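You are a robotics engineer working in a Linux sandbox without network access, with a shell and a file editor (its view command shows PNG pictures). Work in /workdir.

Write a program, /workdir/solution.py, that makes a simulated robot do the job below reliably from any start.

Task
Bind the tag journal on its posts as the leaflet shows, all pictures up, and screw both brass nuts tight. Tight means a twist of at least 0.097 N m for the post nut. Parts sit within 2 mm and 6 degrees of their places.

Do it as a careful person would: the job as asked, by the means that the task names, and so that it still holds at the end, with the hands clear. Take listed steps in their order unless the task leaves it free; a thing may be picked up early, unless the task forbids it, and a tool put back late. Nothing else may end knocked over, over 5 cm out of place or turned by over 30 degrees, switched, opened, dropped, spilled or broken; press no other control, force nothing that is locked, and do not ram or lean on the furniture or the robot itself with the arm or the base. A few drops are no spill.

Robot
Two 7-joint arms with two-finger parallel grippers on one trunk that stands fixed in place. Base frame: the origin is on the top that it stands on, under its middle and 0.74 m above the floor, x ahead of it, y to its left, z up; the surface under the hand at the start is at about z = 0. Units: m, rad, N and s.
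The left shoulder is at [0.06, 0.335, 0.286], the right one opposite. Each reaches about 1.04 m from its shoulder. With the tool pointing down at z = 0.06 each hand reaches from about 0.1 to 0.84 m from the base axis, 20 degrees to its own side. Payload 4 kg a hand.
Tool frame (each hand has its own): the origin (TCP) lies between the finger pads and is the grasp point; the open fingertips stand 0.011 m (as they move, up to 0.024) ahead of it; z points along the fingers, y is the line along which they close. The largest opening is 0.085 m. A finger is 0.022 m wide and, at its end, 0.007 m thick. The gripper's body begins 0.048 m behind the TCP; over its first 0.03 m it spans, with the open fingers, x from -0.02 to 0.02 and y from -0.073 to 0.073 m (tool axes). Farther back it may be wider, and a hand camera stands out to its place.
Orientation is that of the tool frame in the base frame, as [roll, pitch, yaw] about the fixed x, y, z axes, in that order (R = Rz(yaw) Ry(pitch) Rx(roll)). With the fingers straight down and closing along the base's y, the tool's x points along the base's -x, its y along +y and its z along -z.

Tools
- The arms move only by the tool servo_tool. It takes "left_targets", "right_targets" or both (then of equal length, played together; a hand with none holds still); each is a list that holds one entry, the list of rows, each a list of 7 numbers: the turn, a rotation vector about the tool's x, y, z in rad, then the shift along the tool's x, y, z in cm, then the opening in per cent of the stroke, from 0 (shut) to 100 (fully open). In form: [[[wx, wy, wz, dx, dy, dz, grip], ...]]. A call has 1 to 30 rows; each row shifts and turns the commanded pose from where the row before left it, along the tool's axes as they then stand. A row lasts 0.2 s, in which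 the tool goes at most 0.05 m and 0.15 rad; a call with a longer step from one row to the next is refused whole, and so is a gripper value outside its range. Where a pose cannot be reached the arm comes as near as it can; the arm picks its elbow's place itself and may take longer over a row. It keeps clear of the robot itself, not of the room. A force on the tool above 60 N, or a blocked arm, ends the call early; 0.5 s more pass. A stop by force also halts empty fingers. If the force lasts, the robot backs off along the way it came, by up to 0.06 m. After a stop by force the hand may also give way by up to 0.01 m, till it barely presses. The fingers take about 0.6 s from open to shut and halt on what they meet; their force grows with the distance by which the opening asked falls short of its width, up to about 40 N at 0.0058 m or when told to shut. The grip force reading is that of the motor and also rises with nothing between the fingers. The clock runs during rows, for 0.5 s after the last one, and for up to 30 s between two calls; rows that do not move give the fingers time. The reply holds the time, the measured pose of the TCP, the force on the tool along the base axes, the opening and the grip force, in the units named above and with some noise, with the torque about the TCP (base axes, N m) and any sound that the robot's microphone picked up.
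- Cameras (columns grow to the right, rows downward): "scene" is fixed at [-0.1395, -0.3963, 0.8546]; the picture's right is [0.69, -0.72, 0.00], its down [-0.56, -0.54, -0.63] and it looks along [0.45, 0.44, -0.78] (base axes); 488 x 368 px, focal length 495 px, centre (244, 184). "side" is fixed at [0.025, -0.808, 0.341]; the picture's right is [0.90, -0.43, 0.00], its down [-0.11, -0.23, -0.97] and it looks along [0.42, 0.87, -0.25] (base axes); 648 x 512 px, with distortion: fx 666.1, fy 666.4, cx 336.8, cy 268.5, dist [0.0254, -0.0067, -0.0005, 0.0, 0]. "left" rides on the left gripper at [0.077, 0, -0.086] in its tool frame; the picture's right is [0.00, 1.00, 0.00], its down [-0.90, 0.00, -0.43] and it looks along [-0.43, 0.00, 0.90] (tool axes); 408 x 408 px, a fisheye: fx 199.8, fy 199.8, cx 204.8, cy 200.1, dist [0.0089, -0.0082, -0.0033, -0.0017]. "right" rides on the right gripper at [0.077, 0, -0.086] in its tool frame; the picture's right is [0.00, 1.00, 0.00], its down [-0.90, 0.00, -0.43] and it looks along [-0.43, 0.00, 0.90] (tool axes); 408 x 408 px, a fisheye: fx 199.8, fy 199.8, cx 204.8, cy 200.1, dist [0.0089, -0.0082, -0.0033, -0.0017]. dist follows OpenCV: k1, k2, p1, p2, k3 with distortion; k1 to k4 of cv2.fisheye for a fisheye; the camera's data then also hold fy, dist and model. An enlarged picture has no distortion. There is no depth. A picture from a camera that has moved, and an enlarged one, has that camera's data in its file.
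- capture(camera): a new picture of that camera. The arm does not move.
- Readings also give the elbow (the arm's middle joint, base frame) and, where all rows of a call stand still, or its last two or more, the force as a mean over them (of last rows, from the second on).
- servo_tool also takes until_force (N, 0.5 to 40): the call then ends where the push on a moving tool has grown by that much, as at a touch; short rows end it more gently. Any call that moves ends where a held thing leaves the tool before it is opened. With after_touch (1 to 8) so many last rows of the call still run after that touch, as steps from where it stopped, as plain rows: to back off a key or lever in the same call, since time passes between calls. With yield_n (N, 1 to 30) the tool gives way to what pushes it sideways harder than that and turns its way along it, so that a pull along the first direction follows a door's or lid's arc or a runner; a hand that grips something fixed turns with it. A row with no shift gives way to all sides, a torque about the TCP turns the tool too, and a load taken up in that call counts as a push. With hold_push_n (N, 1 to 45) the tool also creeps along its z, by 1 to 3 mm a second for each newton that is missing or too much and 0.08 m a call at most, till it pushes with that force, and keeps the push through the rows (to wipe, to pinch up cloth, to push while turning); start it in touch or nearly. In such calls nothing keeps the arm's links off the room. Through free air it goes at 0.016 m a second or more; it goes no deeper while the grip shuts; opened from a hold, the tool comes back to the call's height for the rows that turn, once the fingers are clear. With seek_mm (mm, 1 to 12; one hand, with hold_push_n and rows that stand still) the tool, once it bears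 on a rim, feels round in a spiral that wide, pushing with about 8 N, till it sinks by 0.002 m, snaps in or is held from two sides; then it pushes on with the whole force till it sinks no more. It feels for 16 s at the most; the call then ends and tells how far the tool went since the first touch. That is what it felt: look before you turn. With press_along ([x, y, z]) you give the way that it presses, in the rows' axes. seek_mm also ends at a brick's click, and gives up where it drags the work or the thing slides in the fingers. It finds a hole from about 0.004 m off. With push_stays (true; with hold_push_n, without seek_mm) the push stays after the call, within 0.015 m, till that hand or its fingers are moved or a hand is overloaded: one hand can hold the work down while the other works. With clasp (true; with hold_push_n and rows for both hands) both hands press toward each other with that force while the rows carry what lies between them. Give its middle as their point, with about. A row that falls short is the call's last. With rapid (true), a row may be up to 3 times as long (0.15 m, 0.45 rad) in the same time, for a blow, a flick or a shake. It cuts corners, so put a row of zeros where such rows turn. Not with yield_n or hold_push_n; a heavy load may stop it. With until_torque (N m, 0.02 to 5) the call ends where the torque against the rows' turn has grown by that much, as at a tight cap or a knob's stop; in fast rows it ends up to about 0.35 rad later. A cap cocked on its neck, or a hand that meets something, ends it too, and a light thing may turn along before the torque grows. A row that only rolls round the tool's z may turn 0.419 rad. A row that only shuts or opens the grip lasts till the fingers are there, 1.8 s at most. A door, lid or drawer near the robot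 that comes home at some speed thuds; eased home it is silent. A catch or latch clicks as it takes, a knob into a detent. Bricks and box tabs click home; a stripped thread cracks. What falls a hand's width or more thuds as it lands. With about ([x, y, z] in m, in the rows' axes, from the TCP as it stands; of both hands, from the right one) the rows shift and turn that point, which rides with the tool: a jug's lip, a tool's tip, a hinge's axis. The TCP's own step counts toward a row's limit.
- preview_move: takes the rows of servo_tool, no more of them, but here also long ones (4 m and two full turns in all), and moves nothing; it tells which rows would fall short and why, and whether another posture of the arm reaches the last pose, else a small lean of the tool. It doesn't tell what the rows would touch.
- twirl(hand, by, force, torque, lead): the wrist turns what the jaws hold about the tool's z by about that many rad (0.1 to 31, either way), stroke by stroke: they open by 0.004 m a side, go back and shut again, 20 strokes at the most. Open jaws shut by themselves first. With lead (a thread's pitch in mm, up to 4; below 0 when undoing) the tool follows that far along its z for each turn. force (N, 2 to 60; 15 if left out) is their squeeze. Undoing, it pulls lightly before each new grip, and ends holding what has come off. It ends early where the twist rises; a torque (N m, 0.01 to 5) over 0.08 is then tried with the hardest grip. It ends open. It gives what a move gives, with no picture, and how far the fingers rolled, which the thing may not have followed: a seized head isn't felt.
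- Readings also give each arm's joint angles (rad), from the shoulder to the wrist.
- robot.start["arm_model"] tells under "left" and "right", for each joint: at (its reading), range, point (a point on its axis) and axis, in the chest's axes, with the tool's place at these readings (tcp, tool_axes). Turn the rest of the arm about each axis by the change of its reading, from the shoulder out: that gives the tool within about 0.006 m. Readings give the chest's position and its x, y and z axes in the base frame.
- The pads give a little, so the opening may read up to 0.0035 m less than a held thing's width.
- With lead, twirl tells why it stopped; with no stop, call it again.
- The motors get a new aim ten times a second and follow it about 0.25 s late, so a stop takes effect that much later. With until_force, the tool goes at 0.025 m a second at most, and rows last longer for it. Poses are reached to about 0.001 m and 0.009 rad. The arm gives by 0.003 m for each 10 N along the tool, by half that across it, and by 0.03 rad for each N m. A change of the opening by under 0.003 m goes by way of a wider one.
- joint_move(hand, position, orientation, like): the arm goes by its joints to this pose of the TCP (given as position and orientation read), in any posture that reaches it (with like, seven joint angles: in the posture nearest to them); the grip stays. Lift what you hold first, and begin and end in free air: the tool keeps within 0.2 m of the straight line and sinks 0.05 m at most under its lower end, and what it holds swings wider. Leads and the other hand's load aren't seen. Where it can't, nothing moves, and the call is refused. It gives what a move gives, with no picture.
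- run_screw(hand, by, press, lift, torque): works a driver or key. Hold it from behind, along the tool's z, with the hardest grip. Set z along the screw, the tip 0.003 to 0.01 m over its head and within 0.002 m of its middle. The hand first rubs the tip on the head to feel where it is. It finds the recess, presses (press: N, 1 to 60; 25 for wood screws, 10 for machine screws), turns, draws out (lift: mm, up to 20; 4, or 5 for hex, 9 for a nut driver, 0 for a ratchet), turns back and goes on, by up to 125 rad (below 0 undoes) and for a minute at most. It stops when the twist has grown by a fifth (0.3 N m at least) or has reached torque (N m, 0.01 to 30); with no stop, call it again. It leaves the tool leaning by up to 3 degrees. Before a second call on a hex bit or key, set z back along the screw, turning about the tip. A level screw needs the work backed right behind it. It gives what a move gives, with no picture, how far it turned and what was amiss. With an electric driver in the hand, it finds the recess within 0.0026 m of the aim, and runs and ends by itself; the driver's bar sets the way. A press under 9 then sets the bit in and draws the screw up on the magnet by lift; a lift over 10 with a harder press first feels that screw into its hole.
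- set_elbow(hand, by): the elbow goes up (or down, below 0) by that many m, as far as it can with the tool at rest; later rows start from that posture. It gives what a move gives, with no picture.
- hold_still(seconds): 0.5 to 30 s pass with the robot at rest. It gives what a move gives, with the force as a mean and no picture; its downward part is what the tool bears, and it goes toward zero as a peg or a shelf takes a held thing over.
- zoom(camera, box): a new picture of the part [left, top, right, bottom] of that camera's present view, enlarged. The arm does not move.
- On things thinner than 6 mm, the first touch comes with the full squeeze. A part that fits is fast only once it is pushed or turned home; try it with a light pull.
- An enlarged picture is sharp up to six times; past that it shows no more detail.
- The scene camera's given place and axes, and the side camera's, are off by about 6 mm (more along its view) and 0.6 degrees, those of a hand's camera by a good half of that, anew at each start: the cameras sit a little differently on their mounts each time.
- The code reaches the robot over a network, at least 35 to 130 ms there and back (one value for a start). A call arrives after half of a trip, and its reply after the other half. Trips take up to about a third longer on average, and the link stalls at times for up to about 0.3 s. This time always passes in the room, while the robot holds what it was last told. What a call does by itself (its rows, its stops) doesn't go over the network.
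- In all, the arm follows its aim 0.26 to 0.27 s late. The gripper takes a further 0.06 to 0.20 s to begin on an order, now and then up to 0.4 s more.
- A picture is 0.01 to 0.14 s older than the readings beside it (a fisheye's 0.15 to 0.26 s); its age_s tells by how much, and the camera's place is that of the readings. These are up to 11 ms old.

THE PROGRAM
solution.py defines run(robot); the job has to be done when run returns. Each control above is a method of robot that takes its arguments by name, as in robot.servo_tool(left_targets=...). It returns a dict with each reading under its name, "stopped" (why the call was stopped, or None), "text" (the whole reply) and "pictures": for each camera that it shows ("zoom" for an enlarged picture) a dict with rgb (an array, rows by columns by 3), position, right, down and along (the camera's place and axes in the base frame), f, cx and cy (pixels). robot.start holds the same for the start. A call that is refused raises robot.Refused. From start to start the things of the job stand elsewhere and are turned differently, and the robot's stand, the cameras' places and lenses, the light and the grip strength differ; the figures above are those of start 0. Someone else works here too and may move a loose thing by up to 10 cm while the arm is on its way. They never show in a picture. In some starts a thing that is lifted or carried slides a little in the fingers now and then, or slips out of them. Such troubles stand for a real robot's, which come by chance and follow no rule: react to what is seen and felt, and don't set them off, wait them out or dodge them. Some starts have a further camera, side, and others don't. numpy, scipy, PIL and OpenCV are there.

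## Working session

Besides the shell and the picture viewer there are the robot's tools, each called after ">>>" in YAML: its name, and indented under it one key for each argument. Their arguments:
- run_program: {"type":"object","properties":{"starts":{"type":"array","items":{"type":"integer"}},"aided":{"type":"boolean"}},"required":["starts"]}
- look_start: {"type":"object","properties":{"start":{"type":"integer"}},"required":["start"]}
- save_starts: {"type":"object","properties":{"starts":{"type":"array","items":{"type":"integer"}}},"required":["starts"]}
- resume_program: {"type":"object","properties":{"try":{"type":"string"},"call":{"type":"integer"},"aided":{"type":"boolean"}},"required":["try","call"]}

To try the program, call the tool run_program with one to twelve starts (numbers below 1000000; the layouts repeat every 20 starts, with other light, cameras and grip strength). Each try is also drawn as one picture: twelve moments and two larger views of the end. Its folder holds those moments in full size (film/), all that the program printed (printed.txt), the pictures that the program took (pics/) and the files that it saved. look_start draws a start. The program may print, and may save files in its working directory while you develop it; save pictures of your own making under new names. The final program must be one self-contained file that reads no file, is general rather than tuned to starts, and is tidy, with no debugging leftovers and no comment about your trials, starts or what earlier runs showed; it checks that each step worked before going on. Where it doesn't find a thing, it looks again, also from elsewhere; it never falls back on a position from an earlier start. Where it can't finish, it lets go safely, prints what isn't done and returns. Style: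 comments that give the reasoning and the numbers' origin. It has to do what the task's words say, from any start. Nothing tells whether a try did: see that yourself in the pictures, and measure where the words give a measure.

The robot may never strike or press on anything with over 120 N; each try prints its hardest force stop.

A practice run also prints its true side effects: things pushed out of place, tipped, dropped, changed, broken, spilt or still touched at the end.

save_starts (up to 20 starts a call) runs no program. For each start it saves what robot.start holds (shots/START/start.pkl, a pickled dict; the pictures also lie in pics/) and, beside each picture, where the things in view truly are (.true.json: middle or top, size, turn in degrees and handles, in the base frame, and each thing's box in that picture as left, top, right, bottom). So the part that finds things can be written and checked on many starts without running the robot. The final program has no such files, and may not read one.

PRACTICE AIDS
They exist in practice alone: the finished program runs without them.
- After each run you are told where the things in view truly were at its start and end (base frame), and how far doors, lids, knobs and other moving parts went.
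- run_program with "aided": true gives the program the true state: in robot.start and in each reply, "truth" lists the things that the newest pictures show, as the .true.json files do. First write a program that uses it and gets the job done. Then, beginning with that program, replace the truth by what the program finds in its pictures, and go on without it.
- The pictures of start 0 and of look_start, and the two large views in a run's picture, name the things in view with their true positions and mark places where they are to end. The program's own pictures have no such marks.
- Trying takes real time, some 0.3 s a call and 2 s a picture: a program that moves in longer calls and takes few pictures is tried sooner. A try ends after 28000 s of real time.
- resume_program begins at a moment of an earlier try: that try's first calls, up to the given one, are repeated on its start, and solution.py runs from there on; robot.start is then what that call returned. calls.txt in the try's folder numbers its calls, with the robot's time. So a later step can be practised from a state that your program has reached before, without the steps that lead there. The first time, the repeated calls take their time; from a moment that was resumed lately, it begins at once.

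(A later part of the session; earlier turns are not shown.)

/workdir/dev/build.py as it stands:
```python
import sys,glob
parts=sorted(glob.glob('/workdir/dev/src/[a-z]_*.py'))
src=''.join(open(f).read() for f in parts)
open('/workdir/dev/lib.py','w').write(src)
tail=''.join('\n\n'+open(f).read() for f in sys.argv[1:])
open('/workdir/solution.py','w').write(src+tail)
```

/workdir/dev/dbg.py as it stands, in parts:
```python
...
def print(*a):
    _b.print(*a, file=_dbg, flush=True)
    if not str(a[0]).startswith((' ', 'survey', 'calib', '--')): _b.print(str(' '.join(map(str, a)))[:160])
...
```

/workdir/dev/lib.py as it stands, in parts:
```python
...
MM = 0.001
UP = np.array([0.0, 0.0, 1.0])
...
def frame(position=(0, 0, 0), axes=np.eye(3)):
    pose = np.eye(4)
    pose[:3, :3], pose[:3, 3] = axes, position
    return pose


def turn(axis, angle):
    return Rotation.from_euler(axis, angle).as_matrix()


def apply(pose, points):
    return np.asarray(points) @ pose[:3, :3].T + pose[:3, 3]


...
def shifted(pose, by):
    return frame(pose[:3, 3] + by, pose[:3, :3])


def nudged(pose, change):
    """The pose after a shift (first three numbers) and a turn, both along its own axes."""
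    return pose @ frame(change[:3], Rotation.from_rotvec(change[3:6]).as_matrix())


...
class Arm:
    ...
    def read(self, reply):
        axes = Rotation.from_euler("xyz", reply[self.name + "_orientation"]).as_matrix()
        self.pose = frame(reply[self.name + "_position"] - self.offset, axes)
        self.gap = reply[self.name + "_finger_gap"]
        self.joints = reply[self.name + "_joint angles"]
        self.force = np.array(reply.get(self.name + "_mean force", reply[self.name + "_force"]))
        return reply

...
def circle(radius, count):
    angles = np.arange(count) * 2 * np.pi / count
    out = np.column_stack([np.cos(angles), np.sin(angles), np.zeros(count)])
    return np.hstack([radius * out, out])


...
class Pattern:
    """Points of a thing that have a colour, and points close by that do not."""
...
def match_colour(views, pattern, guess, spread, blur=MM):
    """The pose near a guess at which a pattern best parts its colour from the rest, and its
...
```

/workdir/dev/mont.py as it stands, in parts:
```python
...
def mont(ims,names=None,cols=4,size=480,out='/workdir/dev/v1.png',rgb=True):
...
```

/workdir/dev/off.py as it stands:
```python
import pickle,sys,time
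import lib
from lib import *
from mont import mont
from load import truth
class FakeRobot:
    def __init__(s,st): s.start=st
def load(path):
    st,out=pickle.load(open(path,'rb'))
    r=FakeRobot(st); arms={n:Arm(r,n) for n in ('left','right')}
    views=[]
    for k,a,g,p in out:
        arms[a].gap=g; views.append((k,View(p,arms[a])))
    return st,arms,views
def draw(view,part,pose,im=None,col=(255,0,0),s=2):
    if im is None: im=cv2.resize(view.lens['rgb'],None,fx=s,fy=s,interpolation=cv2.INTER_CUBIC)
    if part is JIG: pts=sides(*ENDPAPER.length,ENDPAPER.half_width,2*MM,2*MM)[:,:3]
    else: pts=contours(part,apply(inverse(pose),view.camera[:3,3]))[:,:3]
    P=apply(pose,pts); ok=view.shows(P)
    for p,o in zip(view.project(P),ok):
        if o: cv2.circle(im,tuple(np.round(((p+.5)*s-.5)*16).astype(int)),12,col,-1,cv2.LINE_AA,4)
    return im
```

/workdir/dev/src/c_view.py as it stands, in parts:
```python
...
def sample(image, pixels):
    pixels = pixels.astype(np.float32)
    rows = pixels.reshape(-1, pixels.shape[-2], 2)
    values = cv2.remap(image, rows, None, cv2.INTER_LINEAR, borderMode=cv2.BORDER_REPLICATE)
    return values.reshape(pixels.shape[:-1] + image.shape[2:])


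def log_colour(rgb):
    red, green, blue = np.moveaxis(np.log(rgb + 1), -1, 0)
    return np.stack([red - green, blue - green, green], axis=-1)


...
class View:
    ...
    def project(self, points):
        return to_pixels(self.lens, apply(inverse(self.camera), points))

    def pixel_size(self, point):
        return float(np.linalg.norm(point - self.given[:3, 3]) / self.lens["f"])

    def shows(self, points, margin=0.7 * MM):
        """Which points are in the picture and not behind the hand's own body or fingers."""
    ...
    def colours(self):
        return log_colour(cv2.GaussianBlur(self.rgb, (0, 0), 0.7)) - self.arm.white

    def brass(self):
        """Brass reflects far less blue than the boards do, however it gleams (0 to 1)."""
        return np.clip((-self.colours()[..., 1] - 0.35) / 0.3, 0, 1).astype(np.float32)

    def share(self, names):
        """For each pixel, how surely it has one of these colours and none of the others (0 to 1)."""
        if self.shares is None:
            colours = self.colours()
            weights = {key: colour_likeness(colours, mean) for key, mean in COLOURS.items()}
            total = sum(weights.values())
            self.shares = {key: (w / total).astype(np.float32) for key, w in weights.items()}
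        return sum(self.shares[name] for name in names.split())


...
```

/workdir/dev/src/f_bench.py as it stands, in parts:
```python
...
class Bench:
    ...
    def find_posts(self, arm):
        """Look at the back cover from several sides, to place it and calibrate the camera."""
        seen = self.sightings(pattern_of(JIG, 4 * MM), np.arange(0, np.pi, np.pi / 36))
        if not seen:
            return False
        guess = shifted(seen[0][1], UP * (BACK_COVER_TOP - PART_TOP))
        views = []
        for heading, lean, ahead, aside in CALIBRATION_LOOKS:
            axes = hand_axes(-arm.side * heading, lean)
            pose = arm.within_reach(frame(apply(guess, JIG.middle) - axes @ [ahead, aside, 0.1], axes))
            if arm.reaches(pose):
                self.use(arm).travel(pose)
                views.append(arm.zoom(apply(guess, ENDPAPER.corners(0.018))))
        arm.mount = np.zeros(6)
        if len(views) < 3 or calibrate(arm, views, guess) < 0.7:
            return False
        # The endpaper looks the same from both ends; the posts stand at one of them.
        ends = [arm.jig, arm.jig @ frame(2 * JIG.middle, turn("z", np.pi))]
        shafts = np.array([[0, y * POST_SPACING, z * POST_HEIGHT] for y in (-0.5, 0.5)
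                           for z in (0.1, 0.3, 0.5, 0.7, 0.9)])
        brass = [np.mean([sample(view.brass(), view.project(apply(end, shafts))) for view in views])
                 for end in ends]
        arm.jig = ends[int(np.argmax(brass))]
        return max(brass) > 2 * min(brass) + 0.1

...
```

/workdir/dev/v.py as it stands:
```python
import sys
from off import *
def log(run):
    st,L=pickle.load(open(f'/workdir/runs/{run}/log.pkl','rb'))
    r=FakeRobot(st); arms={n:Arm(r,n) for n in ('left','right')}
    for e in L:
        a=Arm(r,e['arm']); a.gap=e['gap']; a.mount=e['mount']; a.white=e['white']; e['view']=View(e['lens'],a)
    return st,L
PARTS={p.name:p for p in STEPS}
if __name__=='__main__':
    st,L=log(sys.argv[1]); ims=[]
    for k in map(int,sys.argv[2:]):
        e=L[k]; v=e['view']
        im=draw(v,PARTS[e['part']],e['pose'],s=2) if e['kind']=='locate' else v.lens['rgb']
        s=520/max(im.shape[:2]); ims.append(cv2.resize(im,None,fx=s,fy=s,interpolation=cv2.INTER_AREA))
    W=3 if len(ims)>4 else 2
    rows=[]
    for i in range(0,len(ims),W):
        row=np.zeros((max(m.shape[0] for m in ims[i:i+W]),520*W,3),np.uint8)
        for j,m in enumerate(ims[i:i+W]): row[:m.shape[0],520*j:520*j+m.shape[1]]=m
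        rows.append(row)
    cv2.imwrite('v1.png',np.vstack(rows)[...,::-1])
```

```bash
cd /workdir/dev; cat > n2.py <<'E'
from v import *
ims=[];names=[]
for s in (4,14,15,8,10,12):
    st,L=log(f'021_start{s}')
    for e in L:
        if e['kind']=='nut':
            ims.append(e['view'].lens['rgb']); names.append(f"{s} {e['arm']} {e['tilt']} k{e['k']}")
mont(ims,names,cols=6,size=300)
E
python3 n2.py; grep -h -v "^survey" ../runs/021_start{4,15,10}/debug.txt | head -30
```

```text
calibrate right 7 0.97 [-1.2, -2.1, -1.9, -1.2, 2.4, 1.0] [294.9, -50.5, 29.6] rpy [0.0, 0.0, 90.1]
calibrate left 7 0.94 [-0.1, 1.1, -3.0, -1.1, 4.0, -5.7] [295.4, -51.3, 28.7] rpy [0.0, 0.0, 90.1]
nut 4 [ 0.199 -0.359  0.015] 0 left (np.float64(0.52), np.float64(-0.1), 0.036)
nut 4 [ 0.38  -0.114  0.007] 180 right (np.float64(2.09), np.float64(-0.0), 0.024)
    left [] stop=None at [381.3, 480.6, 337.3] aim-err [1.3, 0.6, -2.7] goal [380.0, 480.0, 340.0] F [ 0.16  0.13 -0.26] gap 0.0267
calibrate right 7 0.95 [-1.4, -1.1, -4.1, 3.1, 2.3, -8.2] [295.7, 48.9, 29.3] rpy [0.0, 0.0, 90.0]
    right [] stop=None at [380.6, -481.6, 338.0] aim-err [0.6, -1.6, -2.0] goal [380.0, -480.0, 340.0] F [-0.08  0.02  0.05] gap 0.0851
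calibrate left 7 0.98 [-2.1, -0.7, 3.5, -3.9, -1.7, 0.5] [294.7, 48.5, 28.0] rpy [0.0, 0.0, 90.0]
    right [] stop=None at [413.9, -158.5, 250.2] aim-err [-1.8, 1.5, 0.2] goal [415.7, -160.0, 250.0] F [-0.08 -0.2  -0.02] gap 0.0851
nut 15 [ 0.157 -0.345  0.01 ] 0 right (np.float64(-0.0), np.float64(-0.5), 0.032)
nut 15 [ 0.449 -0.041  0.015] 0 right (np.float64(-3.14), np.float64(-0.0), 0.036)
calibrate right 7 0.98 [2.7, -1.5, -0.2, -1.8, 4.5, 3.4] [244.6, -1.5, 29.5] rpy [0.0, 0.0, 90.1]
calibrate left 7 0.9 [-0.9, 1.4, 1.4, 3.2, 7.8, 1.5] [244.7, -0.6, 28.6] rpy [0.0, 0.0, 90.1]
nut 10 [ 0.123 -0.222  0.007] 0 right (np.float64(1.05), np.float64(-0.4), 0.043)
nut 10 [ 0.204 -0.065  0.007] 0 right (np.float64(1.57), np.float64(-0.0), 0.013)
```

View /workdir/dev/v1.png

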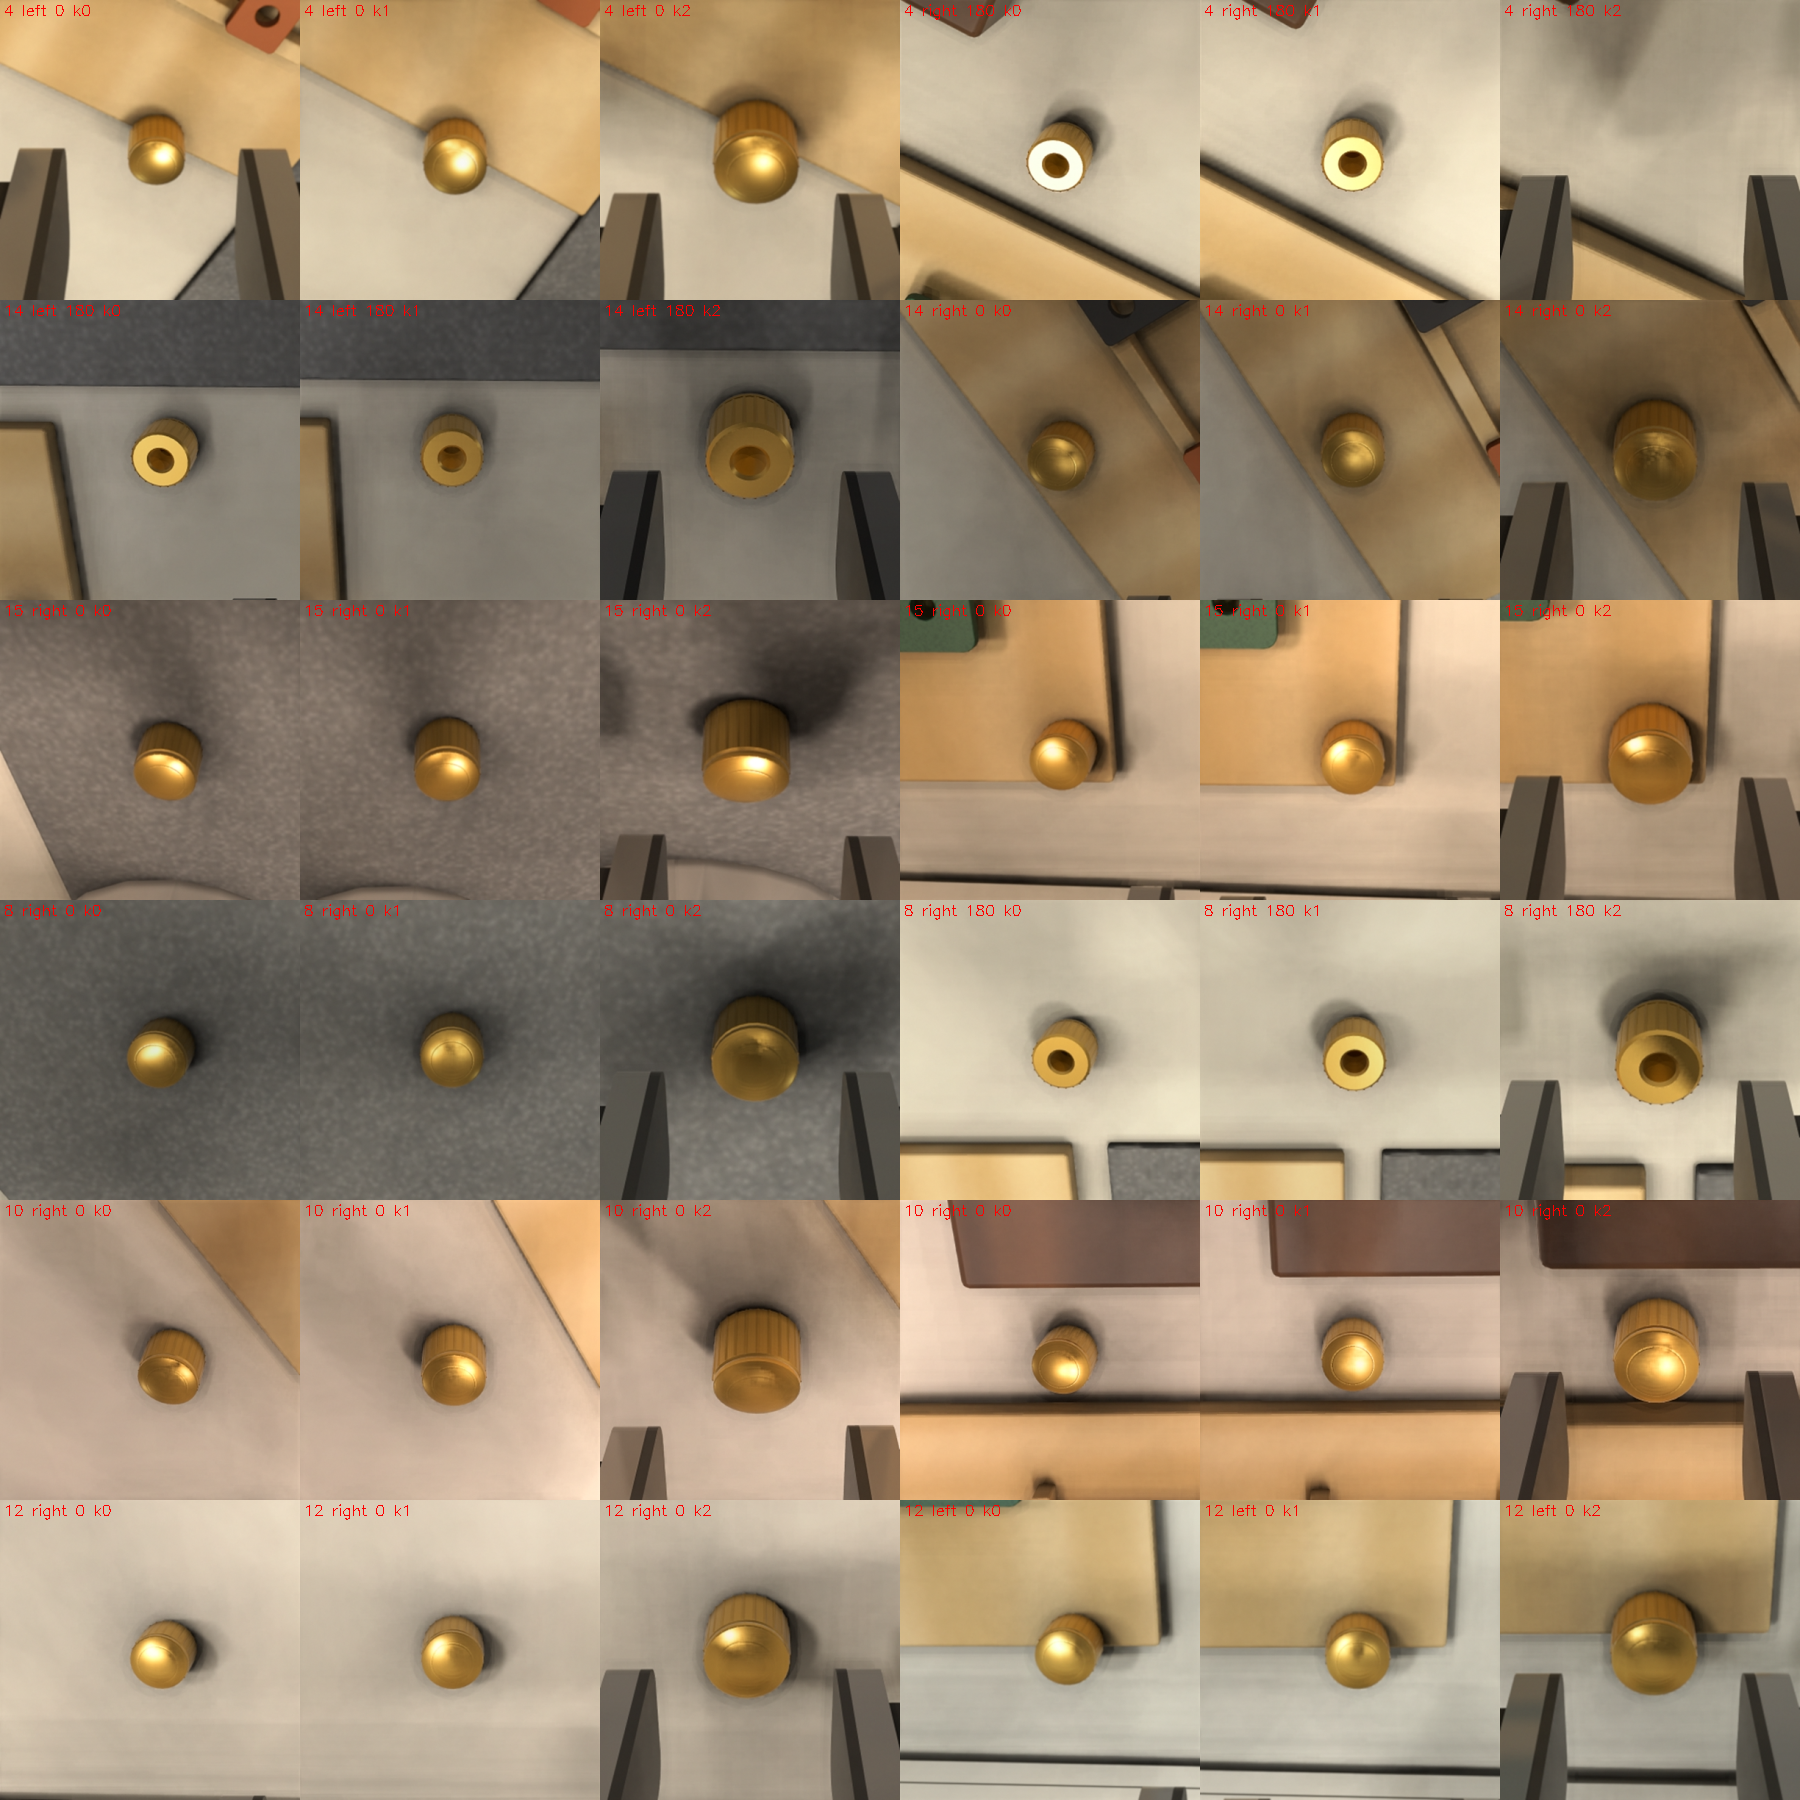

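```bash
cd /workdir/dev; python3 - <<'E'
import re
s=open('src/c_view.py').read()
s=s.replace('''    def brass(self):
        """Brass reflects far less blue than the boards do, however it gleams (0 to 1)."""
        return np.clip((-self.colours()[..., 1] - 0.35) / 0.3, 0, 1).astype(np.float32)

''','')
s=s.replace('''            self.shares = {key: (w / total).astype(np.float32) for key, w in weights.items()}
        return sum(self.shares[name] for name in names.split())''','''            self.shares = {key: w / total for key, w in weights.items()}
            # Brass has every brightness, but always far less blue than the boards.
            self.shares["brass"] = np.clip((-colours[..., 1] - 0.35) / 0.3, 0, 1)
        return sum(self.shares[name] for name in names.split()).astype(np.float32)''')
open('src/c_view.py','w').write(s)
s=open('src/f_bench.py').read()
s=s.replace('view.brass()','view.share("brass")')
open('src/f_bench.py','w').write(s)
E
cat > src/e_nut.py <<'E'
# A nut's pose is that of its knurled wall, z along its axis; the dome comes on top of that.
NUT_WIDTH, NUT_WALL, NUT_DOME, BORE_RADIUS = 0.015, 0.012, 0.002, 0.0032
NUT = Pattern("brass", circle(5.5 * MM, 12)[:, :3], circle(13 * MM, 24)[:, :3])
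NUT_RIMS = np.vstack([circle(NUT_WIDTH / 2, 72)[:, :3] + UP * end * NUT_WALL / 2 for end in (-1, 1)])
NUT_SIDES = circle(1, 48)[:, :2]     # the directions in a picture in which its extent is measured


def nut_extent(view, pose):
    return (view.project(apply(pose, NUT_RIMS)) @ NUT_SIDES.T).max(axis=0)


def seen_extent(view, pose, reach):
    """How far the brass reaches to each side, searched this far round a nut at that pose.
    Sides that the fingers hide come as nan."""
    rims = apply(pose, NUT_RIMS)
    outermost = rims[(view.project(rims) @ NUT_SIDES.T).argmax(axis=0)]
    span = reach / view.pixel_size(pose[:3, 3])
    steps = np.arange(-span - 6, span + 6, 0.25)
    lines = view.project(outermost)[:, None] + steps[:, None] * NUT_SIDES[:, None]
    blue = sample(view.colours()[..., 1].astype(np.float32), lines)
    rise = gaussian_filter1d(blue, 5, order=1) * (abs(steps) <= span)
    extent = nut_extent(view, pose) + steps[rise.argmax(axis=1)]
    return np.where(view.shows(outermost), extent, np.nan)


def fit_nut(views, guess, spread):
    """Refine a nut's pose on its outline; also gives the share of the outline that agrees."""
    change = np.zeros(6)

    def errors(change, extents):
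        pose = nudged(guess, change)
        gaps = np.concatenate([(nut_extent(view, pose) - extent) * view.pixel_size(pose[:3, 3])
                               for view, extent in zip(views, extents)])
        return np.r_[gaps[np.isfinite(gaps)] / (0.15 * MM), change / spread]

    for reach in (3 * MM, 2 * MM, 1.2 * MM, 1.2 * MM):
        extents = [seen_extent(view, nudged(guess, change), reach) for view in views]
        change = least_squares(errors, change, args=(extents,), loss="cauchy", f_scale=reach / MM,
                               x_scale=spread, max_nfev=25).x
    gaps = errors(change, extents)[:-6]
    return nudged(guess, change), (abs(gaps) < 2).sum() / max(len(gaps), 12)


def bore_contrast(view, pose):
    """How much darker the nut's upper face turns within 1 mm at the rim of a bore, if it has one."""
    inner, outer = (log_colour(sample(view.rgb, view.project(apply(
        pose, circle(BORE_RADIUS + side * 0.5 * MM, 36)[:, :3] + UP * NUT_WALL / 2))))[:, 2]
                    for side in (-1, 1))
    return float(np.percentile(outer - inner, 30))


E
python3 build.py; cat > n3.py <<'E'
from v import *
def nut_sets():
    for s in (4,14,15,8,10,12):
        st,L=log(f'021_start{s}')
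        N=[e for e in L if e['kind']=='nut']
        for i in range(0,len(N),3): yield s,N[i:i+3]
def overlay(v,pose,size=300,margin=.014):
    c=v.project(pose[:3,3]); h=margin/v.pixel_size(pose[:3,3]); s=size/(2*h)
    M=np.array([[s,0,-(c[0]-h)*s],[0,s,-(c[1]-h)*s]]); im=cv2.warpAffine(v.lens['rgb'],M,(size,size),flags=cv2.INTER_CUBIC)
    pts=np.vstack([NUT_RIMS[::3],circle(BORE_RADIUS,12)[:,:3]+UP*NUT_WALL/2])
    for p in v.project(apply(pose,pts)): cv2.circle(im,tuple(np.round((M@[*p,1])*16).astype(int)),14,(0,255,255),-1,cv2.LINE_AA,4)
    return im
if __name__=='__main__':
    ims=[]
    rng=np.random.default_rng(0)
    for s,N in nut_sets():
        vs=[e['view'] for e in N]; c=N[0]['c']; tilt=N[0]['tilt']
        true=frame(c+UP*(1 if tilt else -1)*NUT_DOME/2)
        g=shifted(true,rng.normal(0,3*MM,3))
        t=time.time()
        rough,score=match_colour(vs[:2],NUT,g,np.array([8*MM]*3+[1e-4]*3))
        pose,q=fit_nut(vs[:2],rough,np.array([5*MM]*3+[1e-4]*3))
        p3,q3=fit_nut(vs,pose,np.array([5*MM]*3+[1e-4]*3))
        ql=max(fit_nut(vs[:2],frame(pose[:3,3],turn('z',a)@turn('y',np.pi/2)),np.array([5*MM]*3+[.3,1e-4,1e-4]))[1] for a in np.arange(6)*np.pi/6)
        print(s,N[0]['arm'],tilt,f'score {score:.2f}',np.round((rough-true)[:3,3]*1e3,1),'fit',np.round((pose-true)[:3,3]*1e3,1),f'q {q:.2f}','3:',np.round((p3-true)[:3,3]*1e3,1),f'q {q3:.2f} lying {ql:.2f}','bore',[round(bore_contrast(v,pose),2) for v in vs],f'{time.time()-t:.1f}s')
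        ims+=[overlay(v,pose) for v in vs]
    mont(ims,cols=6,size=300)
E
python3 n3.py
```

```text
4 left 0 score 0.88 [ 1.5 -0.4  2.6] fit [-1.  -1.  -3.1] q 0.65 3: [-1.2 -1.4 -3.3] q 0.72 lying 0.49 bore [-0.16, -0.17, -0.19] 0.7s
4 right 180 score 0.48 [ 0.2 -0.3 -5.6] fit [ 0.2 -0.5 -1.8] q 0.97 3: [ 0.2 -0.5 -1.8] q 0.72 lying 0.70 bore [1.2, 1.25, -0.01] 0.6s
14 left 180 score 0.86 [ 0.3  1.3 -2.8] fit [ 0.1 -0.1 -2.8] q 0.86 3: [ 0.1 -0.  -3.1] q 0.85 lying 0.50 bore [0.95, 0.48, 0.32] 0.7s
14 right 0 score 0.99 [-0.5  0.1  0.3] fit [-0.3  0.3 -0.5] q 0.92 3: [-0.1  0.3 -0.1] q 0.88 lying 0.57 bore [-0.1, -0.2, -0.06] 0.7s
15 right 0 score 0.87 [0.8 0.2 1.6] fit [-0.7  0.6 -1.1] q 0.64 3: [-0.5  0.6 -0.8] q 0.66 lying 0.60 bore [-0.04, -0.06, -0.07] 0.7s
15 right 0 score 0.93 [ 0.3 -0.8  0.9] fit [ 1.3  0.1 -1.6] q 0.81 3: [ 1.1  0.3 -0.7] q 0.70 lying 0.54 bore [-0.1, -0.03, -0.01] 0.7s
8 right 0 score 0.93 [ 0.8 -0.4  4.1] fit [ 0.4 -0.5  0. ] q 0.70 3: [ 0.3 -0.4 -0.2] q 0.79 lying 0.56 bore [-0.1, -0.07, 0.05] 0.7s
8 right 180 score 0.76 [-1.   0.6 -1.9] fit [ 0.6 -0.8 -0.8] q 0.83 3: [ 0.4 -0.8 -1.1] q 0.79 lying 0.61 bore [0.82, 1.2, 0.62] 0.7s
10 right 0 score 0.90 [ 0.2 -0.4  2.4] fit [-1.3 -1.3 -0.9] q 0.73 3: [-1.  -1.2 -0.3] q 0.65 lying 0.61 bore [-0.0, -0.04, -0.07] 0.7s
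10 right 0 score 0.84 [-0.  -1.3  3.2] fit [-0.6 -1.4 -2. ] q 0.95 3: [-0.4 -1.1 -1.2] q 0.88 lying 0.55 bore [-0.24, -0.2, -0.16] 0.7s
12 right 0 score 0.86 [-0.1 -1.5  3.8] fit [ 0.2 -0.9 -0.6] q 0.73 3: [ 0.1 -0.8 -0.4] q 0.77 lying 0.47 bore [-0.1, -0.01, -0.01] 0.7s
12 left 0 score 0.93 [-1.2 -0.2  0.4] fit [ 0.   0.4 -3.1] q 0.75 3: [ 0.   0.5 -2.3] q 0.67 lying 0.50 bore [-0.12, -0.02, 0.0] 0.7s
```

View /workdir/dev/v1.png

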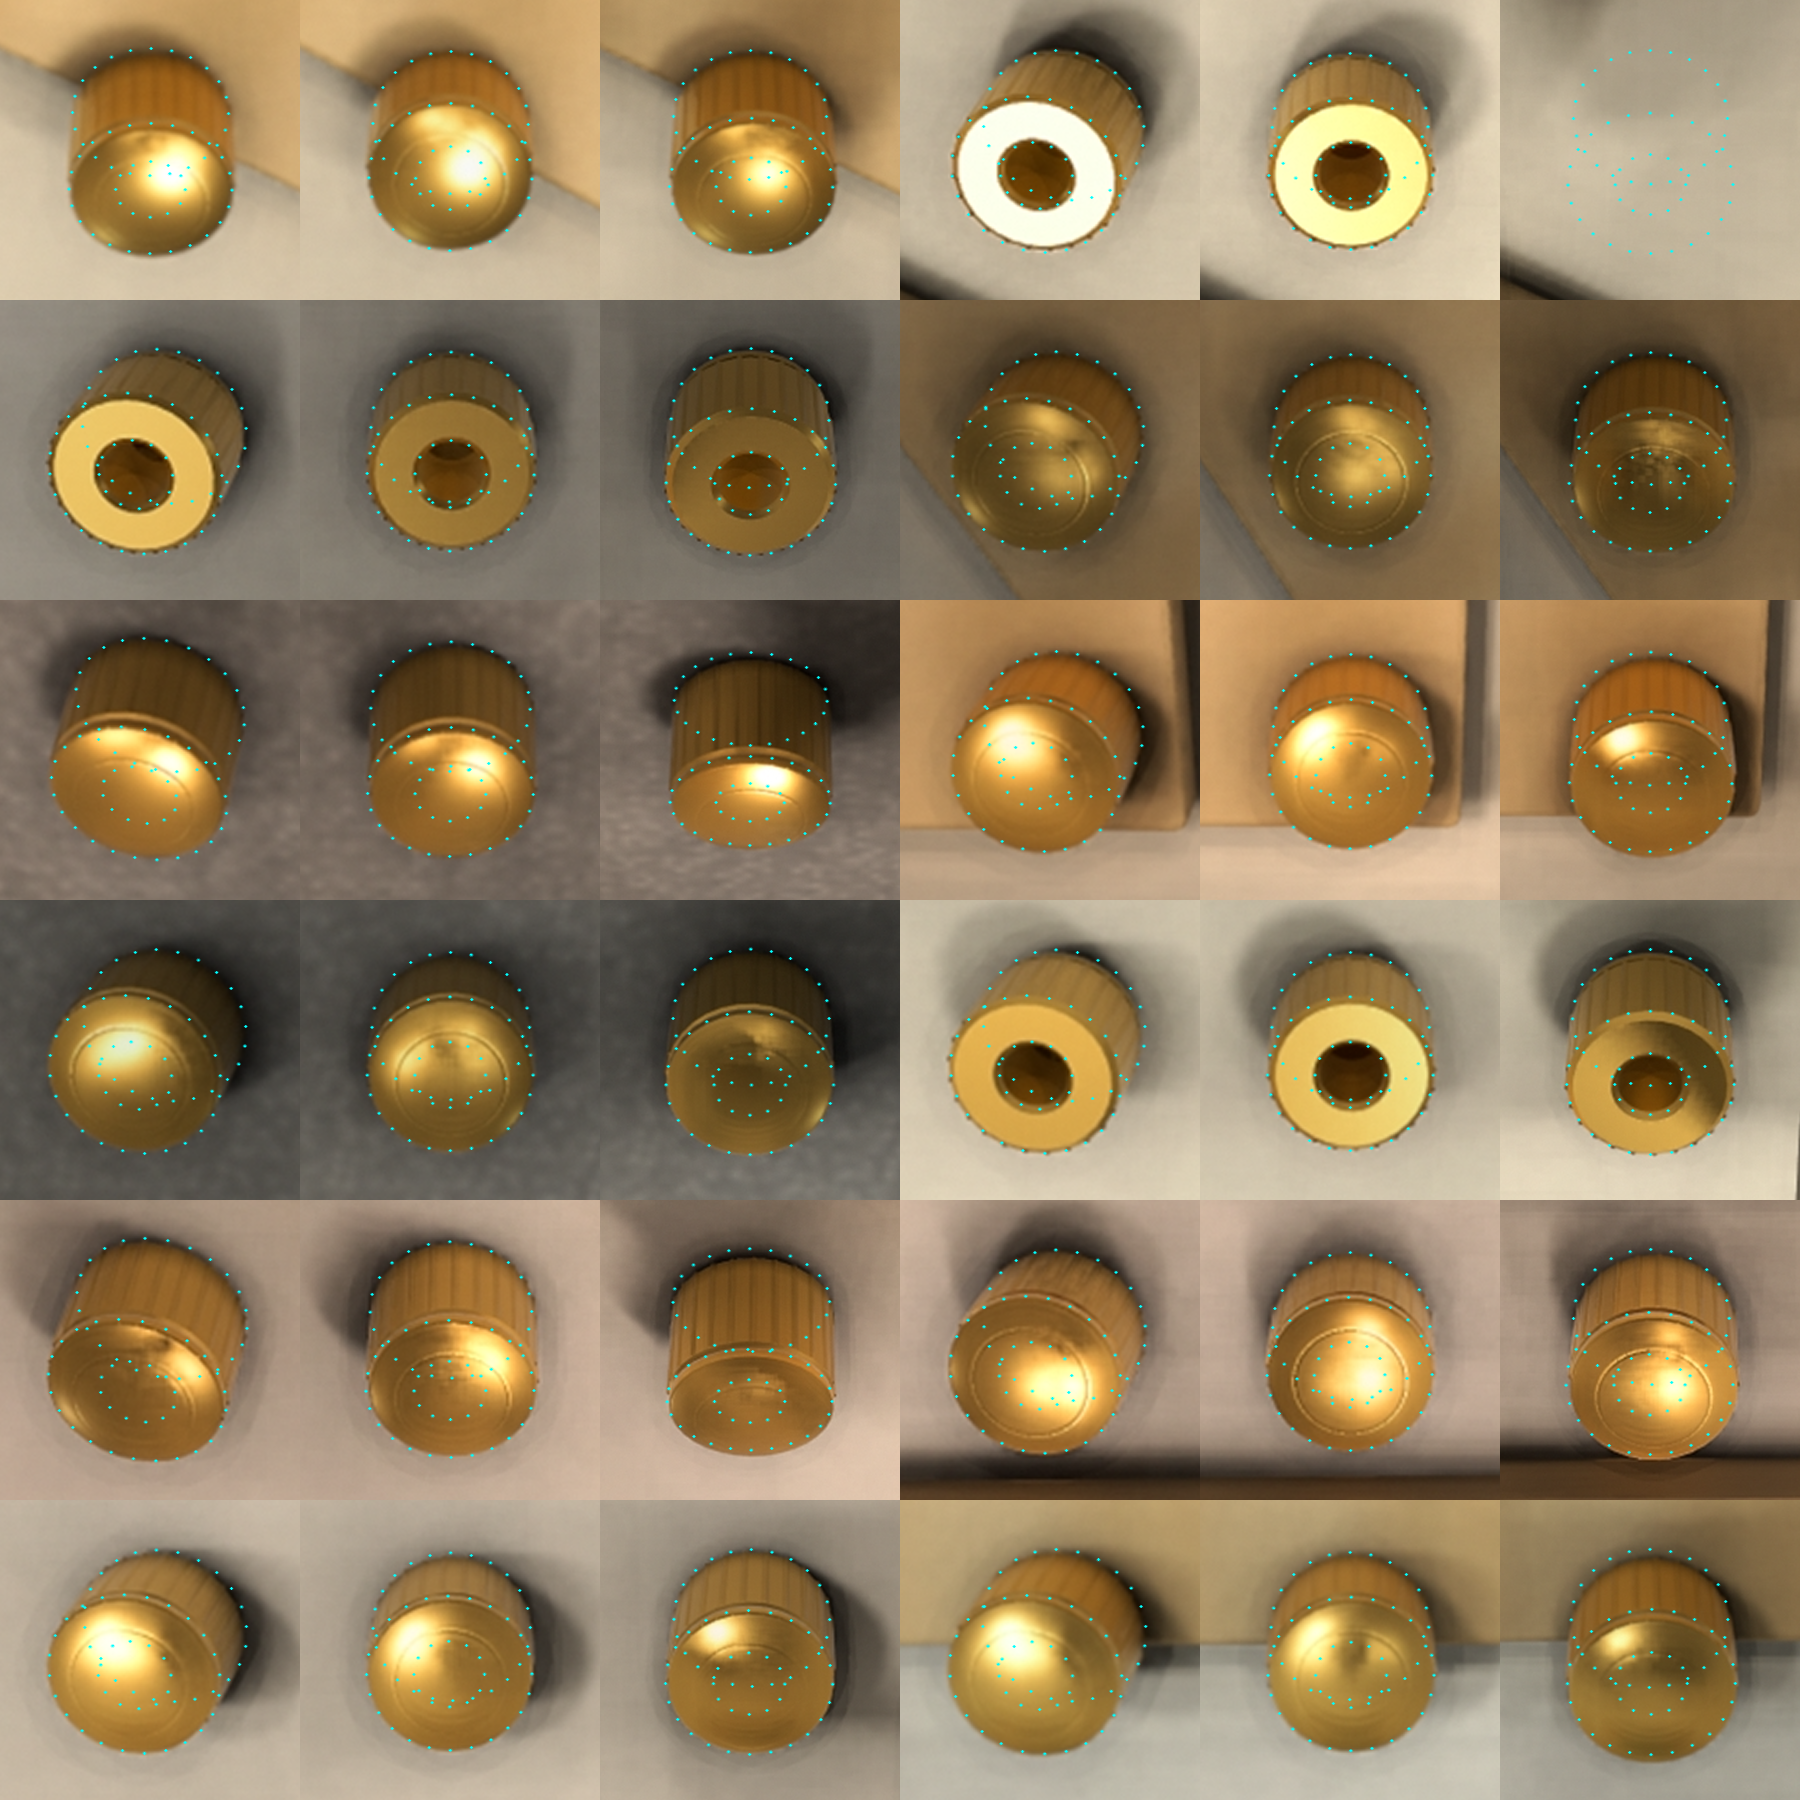

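```bash
cd /workdir/dev; cat > n4.py <<'E'
from n3 import *
S=[(s,N) for s,N in nut_sets()]
cal={}
for s in (4,14,15,8,10,12):
    st,L=log(f'021_start{s}')
    for e in L:
        if e['kind']=='calib': cal[s,e['arm']]=e['pose'][2,3]-.029
for R,W in ((7.5,12),(7.4,12),(7.3,12),(7.4,11.3),(7.3,11.3),(7.4,10.6),(7.3,10.6),(7.2,11.3)):
    lib.NUT_RIMS=np.vstack([circle(R*MM, 72)[:, :3] + UP * end * W*MM / 2 for end in (-1, 1)])
    out=[]
    for s,N in S:
        vs=[e['view'] for e in N]; c=N[0]['c']; tilt=N[0]['tilt']
        true=frame(c+UP*((1 if tilt else -1)*(.014-W*MM)/2+cal[s,N[0]['arm']]))
        pose,q=fit_nut(vs[:2],true,np.array([5*MM]*3+[1e-4]*3))
        p3,q3=fit_nut(vs[::2],true,np.array([5*MM]*3+[1e-4]*3)) if not (s==4 and tilt) else (pose,q)
        out.append([(pose-true)[2,3]*1e3,q,(p3-true)[2,3]*1e3,q3,np.linalg.norm((pose-p3)[:2,3])*1e3,tilt])
    o=np.array(out)
    for t in (0,180):
        k=o[:,5]==t; print(R,W,t,'dz %.2f sd %.2f q %.2f | dz %.2f sd %.2f q %.2f dxy %.2f'%(o[k,0].mean(),o[k,0].std(),o[k,1].mean(),o[k,2].mean(),o[k,2].std(),o[k,3].mean(),o[k,4].mean()),end='   ')
    print()
E
python3 n4.py
```

```text
7.5 12 0 dz -1.58 sd 0.74 q 0.77 | dz -1.26 sd 1.38 q 0.79 dxy 0.44   7.5 12 180 dz -1.92 sd 0.33 q 0.89 | dz -2.16 sd 0.16 q 0.82 dxy 0.13   
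7.4 12 0 dz -1.08 sd 0.70 q 0.89 | dz -0.79 sd 1.13 q 0.88 dxy 0.38   7.4 12 180 dz -1.39 sd 0.36 q 0.93 | dz -1.76 sd 0.10 q 0.91 dxy 0.21   
7.3 12 0 dz -0.64 sd 0.64 q 0.93 | dz -0.36 sd 0.82 q 0.93 dxy 0.31   7.3 12 180 dz -0.85 sd 0.28 q 0.92 | dz -1.33 sd 0.06 q 0.91 dxy 0.26   
7.4 11.3 0 dz -0.18 sd 0.59 q 0.95 | dz 0.19 sd 0.62 q 0.94 dxy 0.30   7.4 11.3 180 dz -1.18 sd 0.28 q 0.94 | dz -1.58 sd 0.01 q 0.94 dxy 0.23   
7.3 11.3 0 dz 0.28 sd 0.59 q 0.92 | dz 0.63 sd 0.40 q 0.90 dxy 0.27   7.3 11.3 180 dz -0.63 sd 0.19 q 0.86 | dz -1.11 sd 0.15 q 0.86 dxy 0.23   
7.4 10.6 0 dz 0.70 sd 0.57 q 0.88 | dz 1.15 sd 0.35 q 0.86 dxy 0.33   7.4 10.6 180 dz -1.09 sd 0.28 q 0.90 | dz -1.46 sd 0.05 q 0.89 dxy 0.18   
7.3 10.6 0 dz 1.22 sd 0.60 q 0.80 | dz 1.65 sd 0.49 q 0.76 dxy 0.41   7.3 10.6 180 dz -0.55 sd 0.30 q 0.78 | dz -0.99 sd 0.11 q 0.76 dxy 0.16   
7.2 11.3 0 dz 0.84 sd 0.62 q 0.84 | dz 1.18 sd 0.36 q 0.81 dxy 0.37   7.2 11.3 180 dz 0.03 sd 0.18 q 0.75 | dz -0.56 sd 0.26 q 0.75 dxy 0.25   
```

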